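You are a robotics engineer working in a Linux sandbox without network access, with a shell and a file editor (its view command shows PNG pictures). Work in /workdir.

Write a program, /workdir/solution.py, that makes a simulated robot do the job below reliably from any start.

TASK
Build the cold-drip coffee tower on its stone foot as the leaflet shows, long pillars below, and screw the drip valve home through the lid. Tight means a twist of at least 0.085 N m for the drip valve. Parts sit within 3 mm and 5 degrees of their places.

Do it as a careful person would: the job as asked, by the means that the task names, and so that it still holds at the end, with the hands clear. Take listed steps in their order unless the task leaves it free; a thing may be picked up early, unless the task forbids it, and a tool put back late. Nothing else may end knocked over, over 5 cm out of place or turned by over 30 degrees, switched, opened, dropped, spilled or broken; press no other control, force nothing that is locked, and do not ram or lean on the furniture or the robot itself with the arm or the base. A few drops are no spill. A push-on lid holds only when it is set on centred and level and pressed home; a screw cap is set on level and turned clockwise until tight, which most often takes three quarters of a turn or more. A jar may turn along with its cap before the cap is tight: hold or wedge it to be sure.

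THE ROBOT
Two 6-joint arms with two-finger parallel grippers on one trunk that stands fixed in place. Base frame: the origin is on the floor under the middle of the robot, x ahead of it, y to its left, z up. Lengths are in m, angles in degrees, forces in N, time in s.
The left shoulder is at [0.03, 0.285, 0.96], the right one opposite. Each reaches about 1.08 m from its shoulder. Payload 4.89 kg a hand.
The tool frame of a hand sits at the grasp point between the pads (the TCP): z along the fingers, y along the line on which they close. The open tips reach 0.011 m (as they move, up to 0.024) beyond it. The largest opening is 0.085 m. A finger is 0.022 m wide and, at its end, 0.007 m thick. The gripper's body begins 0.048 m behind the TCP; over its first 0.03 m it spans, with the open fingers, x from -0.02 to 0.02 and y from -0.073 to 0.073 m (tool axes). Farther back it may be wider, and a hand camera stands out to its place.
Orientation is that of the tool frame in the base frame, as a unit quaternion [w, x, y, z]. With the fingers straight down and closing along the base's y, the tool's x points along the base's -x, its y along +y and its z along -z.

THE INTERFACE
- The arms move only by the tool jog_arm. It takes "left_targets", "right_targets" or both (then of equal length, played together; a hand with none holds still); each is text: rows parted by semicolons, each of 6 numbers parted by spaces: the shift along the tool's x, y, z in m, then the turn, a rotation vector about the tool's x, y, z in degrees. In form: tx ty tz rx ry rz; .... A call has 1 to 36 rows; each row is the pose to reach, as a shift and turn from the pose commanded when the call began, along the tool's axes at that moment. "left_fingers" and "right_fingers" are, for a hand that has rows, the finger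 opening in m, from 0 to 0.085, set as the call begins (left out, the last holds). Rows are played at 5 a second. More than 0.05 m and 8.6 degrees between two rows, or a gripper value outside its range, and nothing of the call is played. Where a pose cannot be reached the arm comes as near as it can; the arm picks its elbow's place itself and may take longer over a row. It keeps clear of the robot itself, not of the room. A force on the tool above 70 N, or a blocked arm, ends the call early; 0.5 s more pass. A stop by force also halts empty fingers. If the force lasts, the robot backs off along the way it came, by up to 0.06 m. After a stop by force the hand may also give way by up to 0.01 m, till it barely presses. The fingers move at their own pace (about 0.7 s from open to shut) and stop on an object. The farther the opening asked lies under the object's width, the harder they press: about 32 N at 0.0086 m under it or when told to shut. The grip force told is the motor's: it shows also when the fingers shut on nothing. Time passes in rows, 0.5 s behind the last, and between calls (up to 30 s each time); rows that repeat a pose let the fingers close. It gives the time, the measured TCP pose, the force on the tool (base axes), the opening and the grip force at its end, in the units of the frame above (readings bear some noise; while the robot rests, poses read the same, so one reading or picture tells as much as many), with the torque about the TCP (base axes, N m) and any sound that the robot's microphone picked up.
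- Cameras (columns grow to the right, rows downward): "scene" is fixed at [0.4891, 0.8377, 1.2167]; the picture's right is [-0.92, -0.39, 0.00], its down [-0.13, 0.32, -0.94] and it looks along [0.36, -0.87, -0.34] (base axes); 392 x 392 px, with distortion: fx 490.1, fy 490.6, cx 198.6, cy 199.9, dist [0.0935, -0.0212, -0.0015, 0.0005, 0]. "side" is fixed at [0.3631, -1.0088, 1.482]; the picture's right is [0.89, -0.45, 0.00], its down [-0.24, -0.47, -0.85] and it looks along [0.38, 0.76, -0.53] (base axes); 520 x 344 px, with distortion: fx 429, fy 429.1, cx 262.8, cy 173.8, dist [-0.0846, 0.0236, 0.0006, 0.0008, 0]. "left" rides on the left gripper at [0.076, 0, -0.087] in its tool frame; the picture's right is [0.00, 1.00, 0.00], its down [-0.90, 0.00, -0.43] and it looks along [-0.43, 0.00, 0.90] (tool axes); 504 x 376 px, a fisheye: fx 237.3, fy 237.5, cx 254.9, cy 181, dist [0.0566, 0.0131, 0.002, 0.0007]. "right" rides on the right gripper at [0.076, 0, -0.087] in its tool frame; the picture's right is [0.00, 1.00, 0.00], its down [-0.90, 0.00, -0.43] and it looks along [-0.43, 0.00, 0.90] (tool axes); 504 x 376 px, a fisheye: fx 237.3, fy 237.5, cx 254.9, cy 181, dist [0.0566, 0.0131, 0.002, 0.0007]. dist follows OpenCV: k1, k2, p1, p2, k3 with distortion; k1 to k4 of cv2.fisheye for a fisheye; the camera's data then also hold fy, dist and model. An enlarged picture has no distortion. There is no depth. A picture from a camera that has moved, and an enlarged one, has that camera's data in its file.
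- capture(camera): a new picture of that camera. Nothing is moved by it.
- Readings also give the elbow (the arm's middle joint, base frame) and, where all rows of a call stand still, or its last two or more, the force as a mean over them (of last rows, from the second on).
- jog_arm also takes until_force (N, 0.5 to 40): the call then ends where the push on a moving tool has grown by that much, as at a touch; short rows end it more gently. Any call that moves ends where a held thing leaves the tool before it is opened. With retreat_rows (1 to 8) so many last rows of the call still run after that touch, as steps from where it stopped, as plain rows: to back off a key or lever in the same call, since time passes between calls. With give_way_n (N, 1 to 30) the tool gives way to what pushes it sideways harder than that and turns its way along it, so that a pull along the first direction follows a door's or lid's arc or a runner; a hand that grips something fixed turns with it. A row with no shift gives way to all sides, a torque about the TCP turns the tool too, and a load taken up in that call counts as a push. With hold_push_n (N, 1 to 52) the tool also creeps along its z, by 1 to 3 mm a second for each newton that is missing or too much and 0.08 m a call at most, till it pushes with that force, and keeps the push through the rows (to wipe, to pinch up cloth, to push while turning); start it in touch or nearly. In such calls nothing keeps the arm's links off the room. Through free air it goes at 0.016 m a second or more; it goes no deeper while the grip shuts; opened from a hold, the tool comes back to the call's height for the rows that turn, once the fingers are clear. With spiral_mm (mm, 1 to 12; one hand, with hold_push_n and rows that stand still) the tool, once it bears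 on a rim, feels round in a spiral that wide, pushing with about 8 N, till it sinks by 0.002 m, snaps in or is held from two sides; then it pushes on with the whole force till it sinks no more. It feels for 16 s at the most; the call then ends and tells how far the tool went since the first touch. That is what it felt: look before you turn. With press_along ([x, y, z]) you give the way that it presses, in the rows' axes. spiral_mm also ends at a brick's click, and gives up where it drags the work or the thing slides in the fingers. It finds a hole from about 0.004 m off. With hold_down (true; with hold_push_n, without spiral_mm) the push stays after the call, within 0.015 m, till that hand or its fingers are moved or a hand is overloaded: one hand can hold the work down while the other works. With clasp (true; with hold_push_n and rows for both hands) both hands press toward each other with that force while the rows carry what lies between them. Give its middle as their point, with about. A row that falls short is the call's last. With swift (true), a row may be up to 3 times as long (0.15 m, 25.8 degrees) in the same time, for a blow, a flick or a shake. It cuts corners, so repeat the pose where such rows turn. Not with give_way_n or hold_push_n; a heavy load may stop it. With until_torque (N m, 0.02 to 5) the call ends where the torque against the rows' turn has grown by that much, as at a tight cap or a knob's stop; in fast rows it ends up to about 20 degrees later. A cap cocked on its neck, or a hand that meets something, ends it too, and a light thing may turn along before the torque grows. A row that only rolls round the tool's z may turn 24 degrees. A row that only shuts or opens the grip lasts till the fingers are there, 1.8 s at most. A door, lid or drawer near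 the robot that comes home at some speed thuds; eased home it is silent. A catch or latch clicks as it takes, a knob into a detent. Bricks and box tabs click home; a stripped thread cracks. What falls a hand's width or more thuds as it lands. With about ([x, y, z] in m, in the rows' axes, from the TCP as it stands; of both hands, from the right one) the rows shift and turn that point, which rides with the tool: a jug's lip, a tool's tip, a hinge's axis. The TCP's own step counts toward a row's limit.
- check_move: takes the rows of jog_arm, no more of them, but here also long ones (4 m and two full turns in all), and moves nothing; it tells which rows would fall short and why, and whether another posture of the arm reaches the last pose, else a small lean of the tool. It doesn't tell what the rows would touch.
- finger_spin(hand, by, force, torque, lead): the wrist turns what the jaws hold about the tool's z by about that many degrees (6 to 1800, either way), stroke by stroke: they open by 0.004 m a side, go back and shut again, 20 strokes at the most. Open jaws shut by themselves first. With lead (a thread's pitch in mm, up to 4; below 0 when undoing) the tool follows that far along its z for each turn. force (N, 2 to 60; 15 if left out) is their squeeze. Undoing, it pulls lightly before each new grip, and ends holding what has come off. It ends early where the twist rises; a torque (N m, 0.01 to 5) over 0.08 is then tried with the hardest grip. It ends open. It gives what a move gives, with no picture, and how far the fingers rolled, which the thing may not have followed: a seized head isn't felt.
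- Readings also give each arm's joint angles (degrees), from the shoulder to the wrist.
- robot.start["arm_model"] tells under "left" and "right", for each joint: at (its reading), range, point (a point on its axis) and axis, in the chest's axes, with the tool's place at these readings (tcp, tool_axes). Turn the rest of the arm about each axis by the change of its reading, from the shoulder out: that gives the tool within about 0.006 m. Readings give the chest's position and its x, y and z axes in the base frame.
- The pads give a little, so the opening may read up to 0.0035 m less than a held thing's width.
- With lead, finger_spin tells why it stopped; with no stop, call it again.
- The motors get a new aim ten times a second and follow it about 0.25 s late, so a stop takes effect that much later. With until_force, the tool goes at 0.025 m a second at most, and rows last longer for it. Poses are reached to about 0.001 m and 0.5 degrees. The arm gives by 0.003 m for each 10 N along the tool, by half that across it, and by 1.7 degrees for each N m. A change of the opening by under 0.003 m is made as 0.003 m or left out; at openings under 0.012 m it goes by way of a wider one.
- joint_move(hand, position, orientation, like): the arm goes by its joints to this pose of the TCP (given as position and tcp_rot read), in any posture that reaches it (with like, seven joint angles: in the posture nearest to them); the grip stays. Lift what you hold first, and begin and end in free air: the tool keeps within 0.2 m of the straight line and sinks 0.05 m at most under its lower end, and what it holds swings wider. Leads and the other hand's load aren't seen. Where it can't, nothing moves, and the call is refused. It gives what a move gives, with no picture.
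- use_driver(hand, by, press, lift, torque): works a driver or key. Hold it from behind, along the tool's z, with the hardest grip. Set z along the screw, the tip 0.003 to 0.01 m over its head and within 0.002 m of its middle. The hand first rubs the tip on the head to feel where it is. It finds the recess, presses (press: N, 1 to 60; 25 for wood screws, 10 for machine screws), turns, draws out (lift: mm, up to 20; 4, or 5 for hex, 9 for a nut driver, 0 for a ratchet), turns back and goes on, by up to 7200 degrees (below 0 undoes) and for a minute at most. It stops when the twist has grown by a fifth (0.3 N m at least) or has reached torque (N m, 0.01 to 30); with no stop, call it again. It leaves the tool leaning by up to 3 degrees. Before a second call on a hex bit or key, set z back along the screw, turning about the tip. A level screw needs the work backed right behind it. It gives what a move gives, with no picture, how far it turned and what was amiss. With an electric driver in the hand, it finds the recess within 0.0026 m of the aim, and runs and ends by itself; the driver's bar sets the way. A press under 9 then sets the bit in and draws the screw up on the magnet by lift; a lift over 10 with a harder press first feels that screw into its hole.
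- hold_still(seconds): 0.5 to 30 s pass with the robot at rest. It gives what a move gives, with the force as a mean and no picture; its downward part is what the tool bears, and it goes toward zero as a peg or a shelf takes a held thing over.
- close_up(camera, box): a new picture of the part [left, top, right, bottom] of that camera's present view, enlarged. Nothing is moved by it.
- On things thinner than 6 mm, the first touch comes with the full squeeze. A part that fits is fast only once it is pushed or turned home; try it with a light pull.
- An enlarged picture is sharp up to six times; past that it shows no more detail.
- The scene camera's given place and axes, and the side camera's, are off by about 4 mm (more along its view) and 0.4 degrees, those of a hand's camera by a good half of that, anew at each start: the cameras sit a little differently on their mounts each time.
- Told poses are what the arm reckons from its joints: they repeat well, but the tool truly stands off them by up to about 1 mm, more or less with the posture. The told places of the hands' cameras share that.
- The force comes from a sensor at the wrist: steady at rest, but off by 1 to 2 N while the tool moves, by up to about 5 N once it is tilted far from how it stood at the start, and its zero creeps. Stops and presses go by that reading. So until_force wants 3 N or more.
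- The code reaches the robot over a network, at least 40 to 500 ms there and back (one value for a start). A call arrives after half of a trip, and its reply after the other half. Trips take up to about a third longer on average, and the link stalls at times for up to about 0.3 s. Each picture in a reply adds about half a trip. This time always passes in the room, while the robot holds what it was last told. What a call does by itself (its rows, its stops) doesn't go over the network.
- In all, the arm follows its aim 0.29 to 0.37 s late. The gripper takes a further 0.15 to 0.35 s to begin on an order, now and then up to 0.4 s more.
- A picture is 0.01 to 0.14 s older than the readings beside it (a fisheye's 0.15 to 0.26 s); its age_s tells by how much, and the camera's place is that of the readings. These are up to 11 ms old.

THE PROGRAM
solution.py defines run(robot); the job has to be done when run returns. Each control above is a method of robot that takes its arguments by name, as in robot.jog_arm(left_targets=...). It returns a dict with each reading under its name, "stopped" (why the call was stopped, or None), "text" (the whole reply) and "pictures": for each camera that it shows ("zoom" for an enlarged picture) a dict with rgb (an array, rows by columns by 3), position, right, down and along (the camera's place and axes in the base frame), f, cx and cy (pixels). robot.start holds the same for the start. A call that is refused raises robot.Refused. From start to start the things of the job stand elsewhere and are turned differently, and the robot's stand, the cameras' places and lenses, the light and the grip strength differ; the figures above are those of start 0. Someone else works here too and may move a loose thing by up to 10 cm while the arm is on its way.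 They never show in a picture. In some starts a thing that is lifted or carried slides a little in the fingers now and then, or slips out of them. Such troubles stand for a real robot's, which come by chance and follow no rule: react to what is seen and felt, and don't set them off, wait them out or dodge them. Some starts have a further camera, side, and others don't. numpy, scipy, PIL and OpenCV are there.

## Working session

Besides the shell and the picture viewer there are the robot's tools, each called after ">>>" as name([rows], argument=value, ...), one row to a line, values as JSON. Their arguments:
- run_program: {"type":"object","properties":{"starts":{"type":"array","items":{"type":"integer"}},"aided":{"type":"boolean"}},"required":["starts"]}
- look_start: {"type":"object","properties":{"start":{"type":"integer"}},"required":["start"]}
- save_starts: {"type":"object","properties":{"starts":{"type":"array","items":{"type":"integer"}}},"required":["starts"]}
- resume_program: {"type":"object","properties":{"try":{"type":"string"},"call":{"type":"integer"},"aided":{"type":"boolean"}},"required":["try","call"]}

Start 0 reads:
time_s: 0.0
left_position: [0.5714, 0.1681, 1.0758]
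left_tcp_rot: [0.0, 0.0, 1.0, 0.0]
left_ft_force: [0.0, 0.0, 0.0]
left_wrist_torque: [0.0, 0.0, 0.0]
left_grip_width: 0.0853
left_grip_force: 0.0
left_joint angles: [12.6, 9.1, 0.0, 90.0, 99.1, 90.0, 12.6]
left_elbow: [0.1241, 0.3988, 1.38]
right_position: [0.368, -0.6605, 1.0376]
right_tcp_rot: [0.0, 0.0, 1.0, 0.001]
right_ft_force: [0.0, 0.0, 0.0]
right_wrist_torque: [0.0, 0.0, 0.0]
right_grip_width: 0.0853
right_grip_force: 0.1
right_joint angles: [-58.1, -15.6, 0.0, 118.8, 103.1, 89.9, -58.1]
right_elbow: [0.006, -0.3189, 1.369]
chest position: [0.0001, -0.0, 0.9599]
chest axes: [[1.0, 0.0, 0.0], [0.0, 1.0, 0.0], [0.0, 0.0, 1.0]]
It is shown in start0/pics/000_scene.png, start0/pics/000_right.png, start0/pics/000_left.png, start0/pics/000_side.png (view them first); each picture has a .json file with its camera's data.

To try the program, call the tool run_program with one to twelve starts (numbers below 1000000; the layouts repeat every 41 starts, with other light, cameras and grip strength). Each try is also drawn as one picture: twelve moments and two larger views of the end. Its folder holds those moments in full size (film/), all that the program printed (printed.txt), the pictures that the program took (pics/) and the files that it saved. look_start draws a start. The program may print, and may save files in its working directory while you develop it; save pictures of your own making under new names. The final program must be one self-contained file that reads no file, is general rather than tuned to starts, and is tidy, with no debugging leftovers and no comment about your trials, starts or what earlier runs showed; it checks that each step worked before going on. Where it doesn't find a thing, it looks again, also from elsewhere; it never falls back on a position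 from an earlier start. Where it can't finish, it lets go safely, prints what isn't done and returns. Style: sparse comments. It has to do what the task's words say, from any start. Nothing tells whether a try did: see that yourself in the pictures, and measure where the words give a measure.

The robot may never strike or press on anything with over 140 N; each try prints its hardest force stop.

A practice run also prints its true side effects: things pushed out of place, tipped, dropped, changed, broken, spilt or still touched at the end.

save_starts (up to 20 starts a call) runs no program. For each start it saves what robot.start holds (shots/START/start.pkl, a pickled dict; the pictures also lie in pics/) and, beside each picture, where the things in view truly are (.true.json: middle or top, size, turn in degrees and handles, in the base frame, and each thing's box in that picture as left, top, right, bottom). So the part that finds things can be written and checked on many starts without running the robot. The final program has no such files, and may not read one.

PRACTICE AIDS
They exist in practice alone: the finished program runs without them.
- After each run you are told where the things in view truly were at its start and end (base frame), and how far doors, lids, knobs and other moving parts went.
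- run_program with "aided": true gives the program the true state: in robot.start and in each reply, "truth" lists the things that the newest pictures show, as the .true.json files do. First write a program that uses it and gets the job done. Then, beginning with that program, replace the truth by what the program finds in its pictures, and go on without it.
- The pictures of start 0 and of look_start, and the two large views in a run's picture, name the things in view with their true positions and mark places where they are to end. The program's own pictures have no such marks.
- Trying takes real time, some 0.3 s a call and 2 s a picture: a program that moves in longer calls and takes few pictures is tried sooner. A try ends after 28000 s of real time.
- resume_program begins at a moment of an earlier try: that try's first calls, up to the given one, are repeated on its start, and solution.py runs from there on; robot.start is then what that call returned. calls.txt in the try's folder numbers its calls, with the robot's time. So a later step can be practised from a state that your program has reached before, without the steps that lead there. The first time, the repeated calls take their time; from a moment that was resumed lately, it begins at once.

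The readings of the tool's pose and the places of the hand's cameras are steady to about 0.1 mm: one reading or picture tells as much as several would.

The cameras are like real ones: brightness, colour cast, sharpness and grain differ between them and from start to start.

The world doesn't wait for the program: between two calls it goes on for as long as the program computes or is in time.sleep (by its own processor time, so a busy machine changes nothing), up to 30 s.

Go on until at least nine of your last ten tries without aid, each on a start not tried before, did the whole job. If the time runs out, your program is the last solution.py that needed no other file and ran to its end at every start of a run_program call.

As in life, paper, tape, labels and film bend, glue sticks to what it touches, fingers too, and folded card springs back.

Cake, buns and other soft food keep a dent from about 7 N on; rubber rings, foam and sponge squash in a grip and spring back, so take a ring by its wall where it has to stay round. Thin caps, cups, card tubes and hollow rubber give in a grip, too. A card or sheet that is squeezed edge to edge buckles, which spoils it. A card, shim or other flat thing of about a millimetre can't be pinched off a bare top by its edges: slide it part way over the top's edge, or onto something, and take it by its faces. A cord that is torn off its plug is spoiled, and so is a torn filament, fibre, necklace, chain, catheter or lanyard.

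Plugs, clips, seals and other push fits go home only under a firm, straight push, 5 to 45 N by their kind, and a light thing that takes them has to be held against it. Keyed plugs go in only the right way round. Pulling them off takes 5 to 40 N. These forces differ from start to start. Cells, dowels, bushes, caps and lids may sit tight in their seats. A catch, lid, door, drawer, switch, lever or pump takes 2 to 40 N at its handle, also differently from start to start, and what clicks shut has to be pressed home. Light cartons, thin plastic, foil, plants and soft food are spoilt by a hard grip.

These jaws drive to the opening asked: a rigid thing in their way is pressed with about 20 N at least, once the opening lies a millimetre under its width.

```bash
cd /workdir; ls -laR . | head -60; nproc; free -g; python3 -c "import cv2, scipy, numpy; print(cv2.__version__, scipy.__version__, numpy.__version__)"; pip list 2>/dev/null
```

```text
.:
total 16
drwxr-xr-x  4 agent agent 4096 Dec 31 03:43 .
drwxr-xr-x 22 root  root  4096 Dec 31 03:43 ..
drwxr-xr-x  2 agent agent 4096 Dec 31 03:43 pics
drwxr-xr-x  3 agent agent 4096 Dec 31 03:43 start0

./pics:
total 8
drwxr-xr-x 2 agent agent 4096 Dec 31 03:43 .
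drwxr-xr-x 4 agent agent 4096 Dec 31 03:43 ..

./start0:
total 12
drwxr-xr-x 3 agent agent 4096 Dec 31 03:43 .
drwxr-xr-x 4 agent agent 4096 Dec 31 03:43 ..
drwxr-xr-x 2 agent agent 4096 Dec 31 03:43 pics

./start0/pics:
total 1048
drwxr-xr-x 2 agent agent   4096 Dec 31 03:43 .
drwxr-xr-x 3 agent agent   4096 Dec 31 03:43 ..
-rw-r--r-- 1 agent agent    266 Jan  1  1970 000_left.json
-rw-r--r-- 1 agent agent 284219 Jan  1  1970 000_left.png
-rw-r--r-- 1 agent agent    268 Jan  1  1970 000_right.json
-rw-r--r-- 1 agent agent 222462 Jan  1  1970 000_right.png
-rw-r--r-- 1 agent agent    277 Jan  1  1970 000_scene.json
-rw-r--r-- 1 agent agent 228232 Jan  1  1970 000_scene.png
-rw-r--r-- 1 agent agent    276 Jan  1  1970 000_side.json
-rw-r--r-- 1 agent agent 305966 Jan  1  1970 000_side.png
2
               total        used        free      shared  buff/cache   available
Mem:               3           0           3           0           0           3
Swap:              0           0           0
4.12.0 1.16.1 2.3.5
```

View /workdir/start0/pics/000_scene.png

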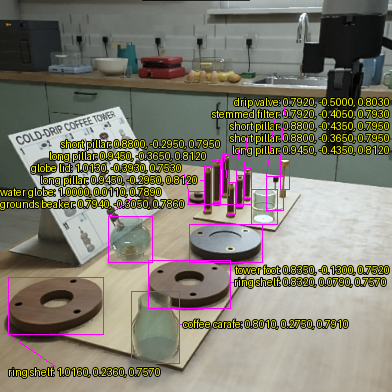

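View /workdir/start0/pics/000_right.png

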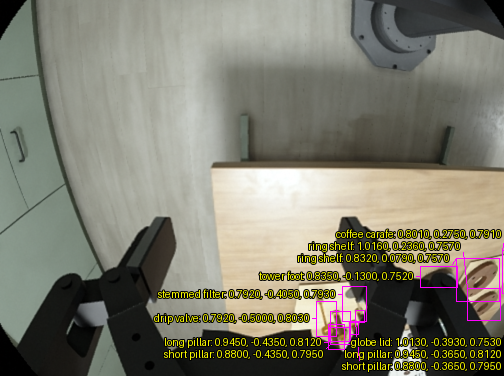

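View /workdir/start0/pics/000_left.png

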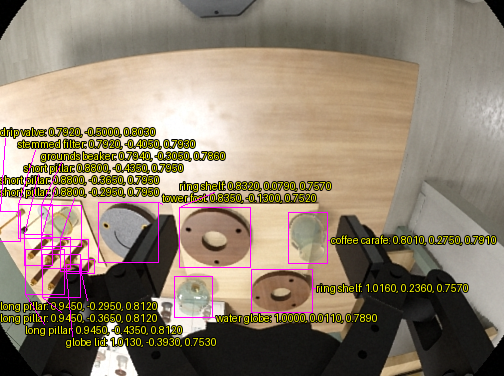

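View /workdir/start0/pics/000_side.png

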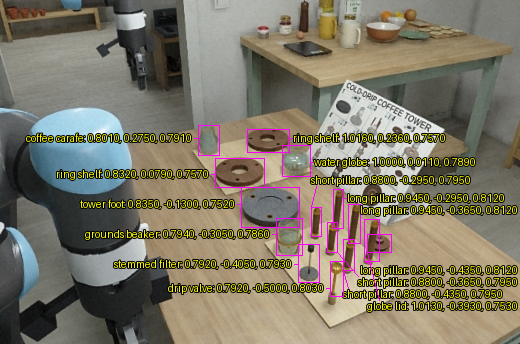

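>>> save_starts(starts=[0,1,2,3,4,5,6,7,8,9,10,11,12,13,14,15,16,17,18,19])

```text
shots/0: start.pkl, pics/000_scene.true.json, pics/000_right.true.json, pics/000_left.true.json, pics/000_side.true.json
shots/1: start.pkl, pics/000_scene.true.json, pics/000_right.true.json, pics/000_left.true.json, pics/000_side.true.json
shots/2: start.pkl, pics/000_scene.true.json, pics/000_right.true.json, pics/000_left.true.json, pics/000_side.true.json
shots/3: start.pkl, pics/000_scene.true.json, pics/000_right.true.json, pics/000_left.true.json, pics/000_side.true.json
shots/4: start.pkl, pics/000_scene.true.json, pics/000_right.true.json, pics/000_left.true.json, pics/000_side.true.json
shots/5: start.pkl, pics/000_scene.true.json, pics/000_right.true.json, pics/000_left.true.json, pics/000_side.true.json
shots/6: start.pkl, pics/000_scene.true.json, pics/000_right.true.json, pics/000_left.true.json, pics/000_side.true.json
shots/7: start.pkl, pics/000_scene.true.json, pics/000_right.true.json, pics/000_left.true.json, pics/000_side.true.json
shots/8: start.pkl, pics/000_scene.true.json, pics/000_right.true.json, pics/000_left.true.json, pics/000_side.true.json
shots/9: start.pkl, pics/000_scene.true.json, pics/000_right.true.json, pics/000_left.true.json, pics/000_side.true.json
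shots/10: start.pkl, pics/000_scene.true.json, pics/000_right.true.json, pics/000_left.true.json, pics/000_side.true.json
shots/11: start.pkl, pics/000_scene.true.json, pics/000_right.true.json, pics/000_left.true.json, pics/000_side.true.json
shots/12: start.pkl, pics/000_scene.true.json, pics/000_right.true.json, pics/000_left.true.json, pics/000_side.true.json
shots/13: start.pkl, pics/000_scene.true.json, pics/000_right.true.json, pics/000_left.true.json, pics/000_side.true.json
shots/14: start.pkl, pics/000_scene.true.json, pics/000_right.true.json, pics/000_left.true.json, pics/000_side.true.json
shots/15: start.pkl, pics/000_scene.true.json, pics/000_right.true.json, pics/000_left.true.json, pics/000_side.true.json
shots/16: start.pkl, pics/000_scene.true.json, pics/000_right.true.json, pics/000_left.true.json, pics/000_side.true.json
shots/17: start.pkl, pics/000_scene.true.json, pics/000_right.true.json, pics/000_left.true.json, pics/000_side.true.json
shots/18: start.pkl, pics/000_scene.true.json, pics/000_right.true.json, pics/000_left.true.json, pics/000_side.true.json
shots/19: start.pkl, pics/000_scene.true.json, pics/000_right.true.json, pics/000_left.true.json, pics/000_side.true.json
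```

```bash
cd /workdir; cat start0/pics/*.json; ls shots shots/0 shots/0/*; python3 -c "
import pickle
d=pickle.load(open('shots/0/start.pkl','rb'))
for k,v in d.items():
    if k=='pictures':
        for c,p in v.items(): print(c,{a:(b if a!='rgb' else b.shape) for a,b in p.items()})
    else: print(k,repr(v))
"; cat shots/0/pics/*scene.true.json
```

```text
{"position": [0.496, 0.1683, 1.1632], "right": [-0.0021, 1.0, -0.0009], "down": [0.9021, 0.0022, 0.4315], "along": [0.4315, 0.0, -0.9021], "f": 237.3, "cx": 254.9, "cy": 181.0, "fy": 237.5, "dist": [0.0566, 0.0131, 0.002, 0.0007], "model": "fisheye", "age_s": 0.173}{"position": [0.2926, -0.6609, 1.1253], "right": [-0.0021, 1.0, 0.0016], "down": [0.902, 0.0013, 0.4317], "along": [0.4317, 0.0023, -0.902], "f": 237.3, "cx": 254.9, "cy": 181.0, "fy": 237.5, "dist": [0.0566, 0.0131, 0.002, 0.0007], "model": "fisheye", "age_s": 0.239}{"position": [0.4891, 0.8377, 1.2167], "right": [-0.9219, -0.3874, 0.0], "down": [-0.1336, 0.3181, -0.9386], "along": [0.3636, -0.8653, -0.345], "f": 490.1, "cx": 198.6, "cy": 199.9, "fy": 490.6, "dist": [0.0935, -0.0212, -0.0015, 0.0005, 0], "model": "radial", "age_s": 0.046}{"position": [0.3631, -1.0088, 1.482], "right": [0.8912, -0.4535, 0.0], "down": [-0.2407, -0.4729, -0.8476], "along": [0.3844, 0.7554, -0.5306], "f": 429.0, "cx": 262.8, "cy": 173.8, "fy": 429.1, "dist": [-0.0846, 0.0236, 0.0006, 0.0008, 0], "model": "radial", "age_s": 0.033}shots/0/start.pkl

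shots:
0
1
10
11
12
13
14
15
16
17
18
19
2
3
4
5
6
7
8
9

shots/0:
pics
start.pkl

shots/0/pics:
000_left.json
000_left.png
000_left.true.json
000_right.json
000_right.png
000_right.true.json
000_scene.json
000_scene.png
000_scene.true.json
000_side.json
000_side.png
000_side.true.json
stopped None
text 'time_s: 0.0\nleft_position: [0.5714, 0.1681, 1.0758]\nleft_tcp_rot: [0.0, 0.0, 1.0, 0.0]\nleft_ft_force: [0.0, 0.0, 0.0]\nleft_wrist_torque: [0.0, 0.0, 0.0]\nleft_grip_width: 0.0853\nleft_grip_force: 0.0\nleft_joint angles: [12.6, 9.1, 0.0, 90.0, 99.1, 90.0, 12.6]\nleft_elbow: [0.1241, 0.3988, 1.38]\nright_position: [0.368, -0.6605, 1.0376]\nright_tcp_rot: [0.0, 0.0, 1.0, 0.001]\nright_ft_force: [0.0, 0.0, 0.0]\nright_wrist_torque: [0.0, 0.0, 0.0]\nright_grip_width: 0.0853\nright_grip_force: 0.1\nright_joint angles: [-58.1, -15.6, 0.0, 118.8, 103.1, 89.9, -58.1]\nright_elbow: [0.006, -0.3189, 1.369]\nchest position: [0.0001, -0.0, 0.9599]\nchest axes: [[1.0, 0.0, 0.0], [0.0, 1.0, 0.0], [0.0, 0.0, 1.0]]'
time_s 0.0
left_position [0.5714, 0.1681, 1.0758]
left_tcp_rot [0.0, 0.0, 1.0, 0.0]
left_ft_force [0.0, 0.0, 0.0]
left_wrist_torque [0.0, 0.0, 0.0]
left_grip_width 0.0853
left_grip_force 0.0
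left_joint angles [12.6, 9.1, 0.0, 90.0, 99.1, 90.0, 12.6]
left_elbow [0.1241, 0.3988, 1.38]
right_position [0.368, -0.6605, 1.0376]
right_tcp_rot [0.0, 0.0, 1.0, 0.001]
right_ft_force [0.0, 0.0, 0.0]
right_wrist_torque [0.0, 0.0, 0.0]
right_grip_width 0.0853
right_grip_force 0.1
right_joint angles [-58.1, -15.6, 0.0, 118.8, 103.1, 89.9, -58.1]
right_elbow [0.006, -0.3189, 1.369]
chest position [0.0001, -0.0, 0.9599]
chest axes [[1.0, 0.0, 0.0], [0.0, 1.0, 0.0], [0.0, 0.0, 1.0]]
scene {'position': array([0.4891, 0.8377, 1.2167]), 'right': array([-0.9219, -0.3874,  0.    ]), 'down': array([-0.1336,  0.3181, -0.9386]), 'along': array([ 0.3636, -0.8653, -0.345 ]), 'f': 490.1, 'cx': 198.6, 'cy': 199.9, 'fy': 490.6, 'dist': array([ 0.0935, -0.0212, -0.0015,  0.0005,  0.    ]), 'model': 'radial', 'age_s': 0.046, 'rgb': (392, 392, 3)}
right {'position': array([ 0.2926, -0.6609,  1.1253]), 'right': array([-0.0021,  1.    ,  0.0016]), 'down': array([0.902 , 0.0013, 0.4317]), 'along': array([ 0.4317,  0.0023, -0.902 ]), 'f': 237.3, 'cx': 254.9, 'cy': 181.0, 'fy': 237.5, 'dist': array([0.0566, 0.0131, 0.002 , 0.0007]), 'model': 'fisheye', 'age_s': 0.239, 'rgb': (376, 504, 3)}
left {'position': array([0.496 , 0.1683, 1.1632]), 'right': array([-2.1e-03,  1.0e+00, -9.0e-04]), 'down': array([0.9021, 0.0022, 0.4315]), 'along': array([ 0.4315,  0.    , -0.9021]), 'f': 237.3, 'cx': 254.9, 'cy': 181.0, 'fy': 237.5, 'dist': array([0.0566, 0.0131, 0.002 , 0.0007]), 'model': 'fisheye', 'age_s': 0.173, 'rgb': (376, 504, 3)}
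side {'position': array([ 0.3631, -1.0088,  1.482 ]), 'right': array([ 0.8912, -0.4535,  0.    ]), 'down': array([-0.2407, -0.4729, -0.8476]), 'along': array([ 0.3844,  0.7554, -0.5306]), 'f': 429.0, 'cx': 262.8, 'cy': 173.8, 'fy': 429.1, 'dist': array([-0.0846,  0.0236,  0.0006,  0.0008,  0.    ]), 'model': 'radial', 'age_s': 0.033, 'rgb': (344, 520, 3)}
arm_model {'left': {'at': [12.61, 9.07, 0.0, 90.03, 99.11, 89.98, 12.63], 'range': [[-170.0, 170.0], [-95.0, 112.0], [0.0, 0.0], [2.0, 164.0], [-66.0, 273.0], [-170.0, 170.0], [-175.0, 175.0]], 'point': [[0.06, 0.42, 0.0], [0.0299, 0.2853, 0.0], [0.0299, 0.2853, 0.0], [0.1238, 0.3985, 0.4197], [0.5016, 0.314, 0.3577], [0.4738, 0.1901, 0.3577], [0.5714, 0.1682, 0.2577]], 'axis': [[0.0, 0.0, -1.0], [0.2183, 0.9759, 0.0], [0.0, 0.0, 0.0], [0.2183, 0.9759, 0.0], [-0.2183, -0.9759, 0.0], [0.9759, -0.2183, 0.0003], [-0.0002, 0.0005, 1.0]], 'slides': [False, False, False, False, False, False, False], 'tcp': [0.5715, 0.1682, 0.1157], 'tool_axes': [[-1.0, -0.0004, -0.0002], [-0.0004, 1.0, -0.0005], [0.0002, -0.0005, -1.0]]}, 'right': {'at': [-58.09, -15.61, 0.0, 118.83, 103.14, 89.93, -58.12], 'range': [[-170.0, 170.0], [-95.0, 112.0], [0.0, 0.0], [2.0, 164.0], [-66.0, 273.0], [-170.0, 170.0], [-175.0, 175.0]], 'point': [[0.06, -0.42, 0.0], [0.1771, -0.3471, 0.0], [0.1771, -0.3471, 0.0], [0.0055, -0.3192, 0.4093], [0.2072, -0.6432, 0.3197], [0.315, -0.5761, 0.3197], [0.3679, -0.6608, 0.2195]], 'axis': [[0.0, 0.0, 1.0], [0.8489, 0.5286, 0.0], [0.0, 0.0, 0.0], [0.8489, 0.5286, 0.0], [-0.8489, -0.5286, 0.0], [-0.5286, 0.8489, 0.0013], [0.0004, 0.0018, -1.0]], 'slides': [False, False, False, False, False, False, False], 'tcp': [0.368, -0.6605, 0.0775], 'tool_axes': [[-1.0, -0.0005, -0.0004], [-0.0005, 1.0, 0.0018], [0.0004, 0.0018,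 -1.0]]}}
{"time_s": 0.0, "things": [{"name": "tower foot", "centre": [0.835, -0.13, 0.752], "size": [0.164, 0.164, 0.024], "yaw": -90.0, "tilt": 0, "foot_top_z": [0.74, 0.764], "box": [189, 224, 262, 262]}, {"name": "long pillar", "centre": [0.945, -0.295, 0.812], "size": [0.018, 0.018, 0.127], "yaw": -90.0, "tilt": 0, "foot_top_z": [0.749, 0.876], "box": [204, 166, 211, 211]}, {"name": "long pillar", "centre": [0.945, -0.365, 0.812], "size": [0.018, 0.018, 0.127], "yaw": -90.0, "tilt": 0, "foot_top_z": [0.749, 0.876], "box": [213, 160, 220, 202]}, {"name": "long pillar", "centre": [0.945, -0.435, 0.812], "size": [0.018, 0.018, 0.127], "yaw": -90.0, "tilt": 0, "foot_top_z": [0.749, 0.876], "box": [222, 154, 229, 195]}, {"name": "ring shelf", "centre": [0.832, 0.079, 0.757], "size": [0.156, 0.156, 0.018], "yaw": -90.0, "tilt": 0, "foot_top_z": [0.748, 0.766], "box": [148, 260, 230, 308]}, {"name": "short pillar", "centre": [0.88, -0.295, 0.795], "size": [0.018, 0.018, 0.092], "yaw": -90.0, "tilt": 0, "foot_top_z": [0.749, 0.841], "box": [227, 182, 235, 214]}, {"name": "short pillar", "centre": [0.88, -0.365, 0.795], "size": [0.018, 0.018, 0.092], "yaw": -90.0, "tilt": 0, "foot_top_z": [0.749, 0.841], "box": [236, 175, 243, 206]}, {"name": "short pillar", "centre": [0.88, -0.435, 0.795], "size": [0.018, 0.018, 0.092], "yaw": -90.0, "tilt": 0, "foot_top_z": [0.749, 0.841], "box": [244, 168, 251, 198]}, {"name": "ring shelf", "centre": [1.016, 0.236, 0.757], "size": [0.156, 0.156, 0.018], "yaw": -170.0, "tilt": 0, "foot_top_z": [0.748, 0.766], "box": [8, 277, 103, 334]}, {"name": "coffee carafe", "centre": [0.801, 0.275, 0.791], "size": [0.072, 0.072, 0.086], "yaw": -96.0, "tilt": 0, "foot_top_z": [0.748, 0.834], "box": [131, 291, 179, 363]}, {"name": "grounds beaker", "centre":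 [0.794, -0.305, 0.786], "size": [0.062, 0.065, 0.076], "yaw": -90.0, "tilt": 0, "foot_top_z": [0.748, 0.824], "box": [251, 189, 277, 224]}, {"name": "stemmed filter", "centre": [0.792, -0.405, 0.793], "size": [0.046, 0.046, 0.09], "yaw": -90.0, "tilt": 0, "foot_top_z": [0.748, 0.838], "box": [266, 176, 283, 210]}, {"name": "water globe", "centre": [1.0, 0.011, 0.789], "size": [0.086, 0.09, 0.082], "yaw": -148.0, "tilt": 0, "foot_top_z": [0.748, 0.83], "box": [108, 216, 152, 262]}, {"name": "globe lid", "centre": [1.013, -0.393, 0.753], "size": [0.055, 0.058, 0.026], "yaw": 164.0, "tilt": 0, "foot_top_z": [0.74, 0.766], "box": [188, 191, 204, 204]}, {"name": "drip valve", "centre": [0.792, -0.5, 0.803], "size": [0.025, 0.025, 0.11], "yaw": 90.0, "tilt": 0, "foot_top_z": [0.748, 0.858], "box": [280, 159, 289, 189]}]}
```

>>> save_starts(starts=[20,21,22,23,24,25,26,27,28,29,30,31,32,33,34,35,36,37,38,39])

```text
shots/20: start.pkl, pics/000_scene.true.json, pics/000_right.true.json, pics/000_left.true.json, pics/000_side.true.json
shots/21: start.pkl, pics/000_scene.true.json, pics/000_right.true.json, pics/000_left.true.json, pics/000_side.true.json
shots/22: start.pkl, pics/000_scene.true.json, pics/000_right.true.json, pics/000_left.true.json, pics/000_side.true.json
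shots/23: start.pkl, pics/000_scene.true.json, pics/000_right.true.json, pics/000_left.true.json, pics/000_side.true.json
shots/24: start.pkl, pics/000_scene.true.json, pics/000_right.true.json, pics/000_left.true.json, pics/000_side.true.json
shots/25: start.pkl, pics/000_scene.true.json, pics/000_right.true.json, pics/000_left.true.json, pics/000_side.true.json
shots/26: start.pkl, pics/000_scene.true.json, pics/000_right.true.json, pics/000_left.true.json, pics/000_side.true.json
shots/27: start.pkl, pics/000_scene.true.json, pics/000_right.true.json, pics/000_left.true.json, pics/000_side.true.json
shots/28: start.pkl, pics/000_scene.true.json, pics/000_right.true.json, pics/000_left.true.json, pics/000_side.true.json
shots/29: start.pkl, pics/000_scene.true.json, pics/000_right.true.json, pics/000_left.true.json, pics/000_side.true.json
shots/30: start.pkl, pics/000_scene.true.json, pics/000_right.true.json, pics/000_left.true.json, pics/000_side.true.json
shots/31: start.pkl, pics/000_scene.true.json, pics/000_right.true.json, pics/000_left.true.json, pics/000_side.true.json
shots/32: start.pkl, pics/000_scene.true.json, pics/000_right.true.json, pics/000_left.true.json, pics/000_side.true.json
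shots/33: start.pkl, pics/000_scene.true.json, pics/000_right.true.json, pics/000_left.true.json, pics/000_side.true.json
shots/34: start.pkl, pics/000_scene.true.json, pics/000_right.true.json, pics/000_left.true.json, pics/000_side.true.json
shots/35: start.pkl, pics/000_scene.true.json, pics/000_right.true.json, pics/000_left.true.json, pics/000_side.true.json
shots/36: start.pkl, pics/000_scene.true.json, pics/000_right.true.json, pics/000_left.true.json, pics/000_side.true.json
shots/37: start.pkl, pics/000_scene.true.json, pics/000_right.true.json, pics/000_left.true.json, pics/000_side.true.json
shots/38: start.pkl, pics/000_scene.true.json, pics/000_right.true.json, pics/000_left.true.json, pics/000_side.true.json
shots/39: start.pkl, pics/000_scene.true.json, pics/000_right.true.json, pics/000_left.true.json, pics/000_side.true.json
```

```bash
cd /workdir; python3 -c "
import json,glob,pickle
for s in range(20):
    T={}
    for f in glob.glob(f'shots/{s}/pics/*.true.json'):
        for t in json.load(open(f))['things']:
            T[(t['name'],tuple(t['centre']))]=t
    d=pickle.load(open(f'shots/{s}/start.pkl','rb'))
    print(s,list(d['pictures']),d['chest position'],d['left_position'],d['right_position'])
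    for k in sorted(T): t=T[k]; print('   ',t['name'],t['centre'],t['size'],t['yaw'],t['foot_top_z'], [x for x in t if x not in ('name','centre','size','yaw','tilt','foot_top_z','box')])
" | head -120
```

```text
0 ['scene', 'right', 'left', 'side'] [0.0001, -0.0, 0.9599] [0.5714, 0.1681, 1.0758] [0.368, -0.6605, 1.0376]
    coffee carafe [0.801, 0.275, 0.791] [0.072, 0.072, 0.086] -96.0 [0.748, 0.834] []
    drip valve [0.792, -0.5, 0.803] [0.025, 0.025, 0.11] 90.0 [0.748, 0.858] []
    globe lid [1.013, -0.393, 0.753] [0.055, 0.058, 0.026] 164.0 [0.74, 0.766] []
    grounds beaker [0.794, -0.305, 0.786] [0.062, 0.065, 0.076] -90.0 [0.748, 0.824] []
    long pillar [0.945, -0.435, 0.812] [0.018, 0.018, 0.127] -90.0 [0.749, 0.876] []
    long pillar [0.945, -0.365, 0.812] [0.018, 0.018, 0.127] -90.0 [0.749, 0.876] []
    long pillar [0.945, -0.295, 0.812] [0.018, 0.018, 0.127] -90.0 [0.749, 0.876] []
    ring shelf [0.832, 0.079, 0.757] [0.156, 0.156, 0.018] -90.0 [0.748, 0.766] []
    ring shelf [1.016, 0.236, 0.757] [0.156, 0.156, 0.018] -170.0 [0.748, 0.766] []
    short pillar [0.88, -0.435, 0.795] [0.018, 0.018, 0.092] -90.0 [0.749, 0.841] []
    short pillar [0.88, -0.365, 0.795] [0.018, 0.018, 0.092] -90.0 [0.749, 0.841] []
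    short pillar [0.88, -0.295, 0.795] [0.018, 0.018, 0.092] -90.0 [0.749, 0.841] []
    stemmed filter [0.792, -0.405, 0.793] [0.046, 0.046, 0.09] -90.0 [0.748, 0.838] []
    tower foot [0.835, -0.13, 0.752] [0.164, 0.164, 0.024] -90.0 [0.74, 0.764] []
    water globe [1.0, 0.011, 0.789] [0.086, 0.09, 0.082] -148.0 [0.748, 0.83] []
1 ['scene', 'right', 'left', 'side'] [-0.0001, -0.0001, 0.9601] [0.571, 0.3205, 1.0195] [0.5189, -0.2117, 1.0875]
    coffee carafe [0.794, 0.407, 0.791] [0.072, 0.072, 0.086] -84.0 [0.748, 0.834] []
    drip valve [0.742, -0.35, 0.803] [0.025, 0.025, 0.11] 90.0 [0.748, 0.858] []
    globe lid [0.81, -0.378, 0.761] [0.055, 0.058, 0.026] 162.0 [0.748, 0.774] []
    grounds beaker [0.744, -0.155, 0.786] [0.062, 0.065, 0.076] -90.0 [0.748, 0.824] []
    long pillar [0.895, -0.285, 0.812] [0.018, 0.018, 0.127] -90.0 [0.749, 0.876] []
    long pillar [0.895, -0.215, 0.812] [0.018, 0.018, 0.127] -90.0 [0.749, 0.876] []
    long pillar [0.895, -0.145, 0.812] [0.018, 0.018, 0.127] -90.0 [0.749, 0.876] []
    ring shelf [0.773, 0.246, 0.757] [0.156, 0.156, 0.018] -92.0 [0.748, 0.766] []
    ring shelf [0.941, 0.414, 0.757] [0.156, 0.156, 0.018] 2.0 [0.748, 0.766] []
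    short pillar [0.83, -0.285, 0.795] [0.018, 0.018, 0.092] -90.0 [0.749, 0.841] []
    short pillar [0.83, -0.215, 0.795] [0.018, 0.018, 0.092] -90.0 [0.749, 0.841] []
    short pillar [0.83, -0.145, 0.795] [0.018, 0.018, 0.092] -90.0 [0.749, 0.841] []
    stemmed filter [0.94, -0.349, 0.789] [0.046, 0.046, 0.09] 100.0 [0.739, 0.84] []
    tower foot [0.785, 0.02, 0.752] [0.164, 0.164, 0.024] -90.0 [0.74, 0.764] []
    water globe [0.938, 0.208, 0.789] [0.086, 0.09, 0.082] -92.0 [0.748, 0.83] []
    wide glassware board [0.843, 0.31, 0.744] [0.31, 0.31, 0.008] -92.0 [0.74, 0.748] []
2 ['scene', 'right', 'left', 'side'] [0.0, -0.0001, 0.9601] [0.5321, 0.177, 0.9955] [0.5914, -0.3164, 1.0579]
    coffee carafe [0.776, 0.275, 0.791] [0.072, 0.072, 0.086] 5.0 [0.748, 0.834] []
    drip valve [0.742, -0.45, 0.803] [0.025, 0.025, 0.11] 90.0 [0.748, 0.858] []
    globe lid [0.966, -0.464, 0.753] [0.055, 0.058, 0.026] -169.0 [0.74, 0.766] []
    grounds beaker [0.744, -0.255, 0.786] [0.062, 0.065, 0.076] -90.0 [0.748, 0.824] []
    long pillar [0.895, -0.385, 0.812] [0.018, 0.018, 0.127] -90.0 [0.749, 0.876] []
    long pillar [0.895, -0.315, 0.812] [0.018, 0.018, 0.127] -90.0 [0.749, 0.876] []
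    long pillar [0.895, -0.245, 0.812] [0.018, 0.018, 0.127] -90.0 [0.749, 0.876] []
    pillar board [0.81, -0.355, 0.756] [0.3, 0.22, 0.033] -90.0 [0.74, 0.773] []
    ring shelf [0.783, 0.141, 0.757] [0.156, 0.156, 0.018] -86.0 [0.748, 0.766] []
    ring shelf [0.91, 0.282, 0.757] [0.156, 0.156, 0.018] -86.0 [0.748, 0.766] []
    short pillar [0.83, -0.385, 0.795] [0.018, 0.018, 0.092] -90.0 [0.749, 0.841] []
    short pillar [0.83, -0.315, 0.795] [0.018, 0.018, 0.092] -90.0 [0.749, 0.841] []
    short pillar [0.83, -0.245, 0.795] [0.018, 0.018, 0.092] -90.0 [0.749, 0.841] []
    stemmed filter [0.858, -0.453, 0.793] [0.046, 0.046, 0.09] -112.0 [0.748, 0.838] []
    tower foot [0.785, -0.08, 0.752] [0.164, 0.164, 0.024] -90.0 [0.74, 0.764] []
    water globe [0.946, -0.019, 0.781] [0.086, 0.09, 0.082] -60.0 [0.74, 0.822] []
3 ['scene', 'right', 'left', 'side'] [0.0001, -0.0, 0.9598] [0.5997, 0.3094, 1.0043] [0.5038, -0.2454, 1.0866]
    coffee carafe [0.773, 0.37, 0.791] [0.072, 0.072, 0.086] -161.0 [0.748, 0.834] []
    drip valve [0.792, -0.35, 0.803] [0.025, 0.025, 0.11] 90.0 [0.748, 0.858] []
    globe lid [0.977, -0.337, 0.759] [0.055, 0.058, 0.026] 4.0 [0.738, 0.781] []
    grounds beaker [0.794, -0.155, 0.786] [0.062, 0.065, 0.076] -90.0 [0.748, 0.824] []
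    long pillar [0.945, -0.285, 0.812] [0.018, 0.018, 0.127] -90.0 [0.749, 0.876] []
    long pillar [0.945, -0.215, 0.812] [0.018, 0.018, 0.127] -90.0 [0.749, 0.876] []
    long pillar [0.945, -0.145, 0.812] [0.018, 0.018, 0.127] -90.0 [0.749, 0.876] []
    ring shelf [0.832, 0.229, 0.757] [0.156, 0.156, 0.018] -90.0 [0.748, 0.766] []
    ring shelf [0.976, 0.432, 0.757] [0.156, 0.156, 0.018] -138.0 [0.748, 0.766] []
    short pillar [0.88, -0.285, 0.795] [0.018, 0.018, 0.092] -90.0 [0.749, 0.841] []
    short pillar [0.88, -0.215, 0.795] [0.018, 0.018, 0.092] -90.0 [0.749, 0.841] []
    short pillar [0.88, -0.145, 0.795] [0.018, 0.018, 0.092] -90.0 [0.749, 0.841] []
    stemmed filter [0.814, -0.296, 0.793] [0.046, 0.046, 0.09] 1.0 [0.748, 0.838] []
    tower foot [0.835, 0.02, 0.752] [0.164, 0.164, 0.024] -90.0 [0.74, 0.764] []
    water globe [1.0, 0.122, 0.786] [0.086, 0.09, 0.082] 141.0 [0.731, 0.84] []
    wide glassware board [0.9, 0.295, 0.744] [0.31, 0.31, 0.008] -90.0 [0.74, 0.748] []
4 ['scene', 'right', 'left', 'side'] [-0.0001, 0.0, 0.9599] [0.5256, 0.195, 1.0236] [0.5334, -0.3614, 1.049]
    coffee carafe [0.765, 0.266, 0.791] [0.072, 0.072, 0.086] 78.0 [0.748, 0.834] []
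    drip valve [0.742, -0.45, 0.803] [0.025, 0.025, 0.11] 90.0 [0.748, 0.858] []
    globe lid [0.958, -0.343, 0.753] [0.055, 0.058, 0.026] -89.0 [0.74, 0.766] []
    grounds beaker [0.744, -0.255, 0.786] [0.062, 0.065, 0.076] -90.0 [0.748, 0.824] []
    long pillar [0.895, -0.385, 0.812] [0.018, 0.018, 0.127] -90.0 [0.749, 0.876] []
    long pillar [0.895, -0.315, 0.812] [0.018, 0.018, 0.127] -90.0 [0.749, 0.876] []
    long pillar [0.895, -0.245, 0.812] [0.018, 0.018, 0.127] -90.0 [0.749, 0.876] []
    pillar board [0.81, -0.355, 0.756] [0.3, 0.22, 0.033] -90.0 [0.74, 0.773] []
    ring shelf [0.782, 0.13, 0.757] [0.156, 0.156, 0.018] -90.0 [0.748, 0.766] []
    ring shelf [0.918, 0.261, 0.757] [0.156, 0.156, 0.018] -90.0 [0.748, 0.766] []
    short pillar [0.83, -0.385, 0.795] [0.018, 0.018, 0.092] -90.0 [0.749, 0.841] []
    short pillar [0.83, -0.315, 0.795] [0.018, 0.018, 0.092] -90.0 [0.749, 0.841] []
    short pillar [0.83, -0.245, 0.795] [0.018, 0.018, 0.092] -90.0 [0.749, 0.841] []
    stemmed filter [0.742, -0.355, 0.793] [0.046, 0.046, 0.09] -90.0 [0.748, 0.838] []
    tower foot [0.785, -0.08, 0.752] [0.164, 0.164, 0.024] -90.0 [0.74, 0.764] []
    water globe [0.951, 0.019, 0.785] [0.086, 0.09, 0.082] 146.0 [0.732, 0.838] []
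5 ['scene', 'right', 'left', 'side'] [-0.0, 0.0001, 0.9599] [0.6779, 0.2196, 1.0306] [0.5416, -0.2754, 1.0006]
    coffee carafe [0.762, 0.34, 0.791] [0.072, 0.072, 0.086] 148.0 [0.748, 0.834] []
    drip valve [0.742, -0.4, 0.803] [0.025, 0.025, 0.11] 90.0 [0.748, 0.858] []
    globe lid [0.915, -0.403, 0.761] [0.055, 0.058, 0.026] 157.0 [0.748, 0.774] []
    grounds beaker [0.744, -0.205, 0.786] [0.062, 0.065, 0.076] -90.0 [0.748, 0.824] []
    long pillar [0.895, -0.335, 0.812] [0.018, 0.018, 0.127] -90.0 [0.749, 0.876] []
    long pillar [0.895, -0.265, 0.812] [0.018, 0.018, 0.127] -90.0 [0.749, 0.876] []
    long pillar [0.895, -0.195, 0.812] [0.018, 0.018, 0.127] -90.0 [0.749, 0.876] []
    ring shelf [0.771, 0.178, 0.757] [0.156, 0.156, 0.018] -93.0 [0.748, 0.766] []
    ring shelf [0.962, 0.374, 0.757] [0.156, 0.156, 0.018] 104.0 [0.748, 0.766] []
    short pillar [0.83, -0.335, 0.795] [0.018, 0.018, 0.092] -90.0 [0.749, 0.841] []
    short pillar [0.83, -0.265, 0.795] [0.018, 0.018, 0.092] -90.0 [0.749, 0.841] []
    short pillar [0.83, -0.195, 0.795] [0.018, 0.018, 0.092] -90.0 [0.749, 0.841] []
    stemmed filter [0.967, -0.26, 0.785] [0.046, 0.046, 0.09] -38.0 [0.74, 0.83] []
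    tower foot [0.785, -0.03, 0.752] [0.164, 0.164, 0.024] -90.0 [0.74, 0.764] []
    water globe [0.948, 0.049, 0.781] [0.086, 0.09, 0.082] 19.0 [0.74, 0.822] []
    wide glassware board [0.843, 0.24, 0.744] [0.31, 0.31, 0.008] -93.0 [0.74, 0.748] []
6 ['scene', 'right', 'left', 'side'] [0.0001, -0.0001, 0.9599] [0.5389, 0.1533, 1.0507] [0.5011, -0.395, 1.0147]
    coffee carafe [0.721, 0.266, 0.791] [0.072, 0.072, 0.086] 22.0 [0.748, 0.834] []
    drip valve [0.742, -0.5, 0.803] [0.025, 0.025, 0.11] 90.0 [0.748, 0.858] []
    globe lid [0.906, -0.52, 0.761] [0.055, 0.058, 0.026] -98.0 [0.748, 0.774] []
    grounds beaker [0.744, -0.305, 0.786] [0.062, 0.065, 0.076] -90.0 [0.748, 0.824] []
    long pillar [0.895, -0.435, 0.812] [0.018, 0.018, 0.127] -90.0 [0.749, 0.876] []
    long pillar [0.895, -0.365, 0.812] [0.018, 0.018, 0.127] -90.0 [0.749, 0.876] []
    long pillar [0.895, -0.295, 0.812] [0.018, 0.018, 0.127] -90.0 [0.749, 0.876] []
    pillar board [0.81, -0.405, 0.756] [0.3, 0.22, 0.033] -90.0 [0.74, 0.773] []
    ring shelf [0.787, 0.101, 0.757] [0.156, 0.156, 0.018] -91.0 [0.748, 0.766] []
    ring shelf [0.925, 0.232, 0.757] [0.156, 0.156, 0.018] -91.0 [0.748, 0.766] []
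    short pillar [0.83, -0.435, 0.795] [0.018, 0.018, 0.092] -90.0 [0.749, 0.841] []
    short pillar [0.83, -0.365, 0.795] [0.018, 0.018, 0.092] -90.0 [0.749, 0.841] []
    short pillar [0.83, -0.295, 0.795] [0.018, 0.018, 0.092] -90.0 [0.749, 0.841] []
    stemmed filter [0.809, -0.494, 0.793] [0.046, 0.046, 0.09] 132.0 [0.748, 0.838] []
    tower foot [0.785, -0.13, 0.752] [0.164, 0.164, 0.024] -90.0 [0.74, 0.764] []
    water globe [0.946, -0.157, 0.781] [0.086, 0.09, 0.082] 123.0 [0.74, 0.822] []
7 ['scene', 'right', 'left', 'side'] [-0.0001, 0.0001, 0.96] [0.6903, 0.277, 0.9839] [0.6705, -0.4271, 1.0656]
    coffee carafe [0.819, 0.326, 0.791] [0.072, 0.072, 0.086] -26.0 [0.748, 0.834] []Traceback (most recent call last):
  File "<string>", line 10, in <module>
    for k in sorted(T): t=T[k]; print('   ',t['name'],t['centre'],t['size'],t['yaw'],t['foot_top_z'], [x for x in t if x not in ('name','centre','size','yaw','tilt','foot_top_z','box')])
                                ~~~~~^^^^^^^^^^^^^^^^^^^^^^^^^^^^^^^^^^^^^^^^^^^^^^^^^^^^^^^^^^^^^^^^^^^^^^^^^^^^^^^^^^^^^^^^^^^^^^^^^^^^^^^^^^^^^^^^^^^^^^^^^^^^^^^^^^^^^^^^^^^^^^^^^^^^^
BrokenPipeError: [Errno 32] Broken pipe
```

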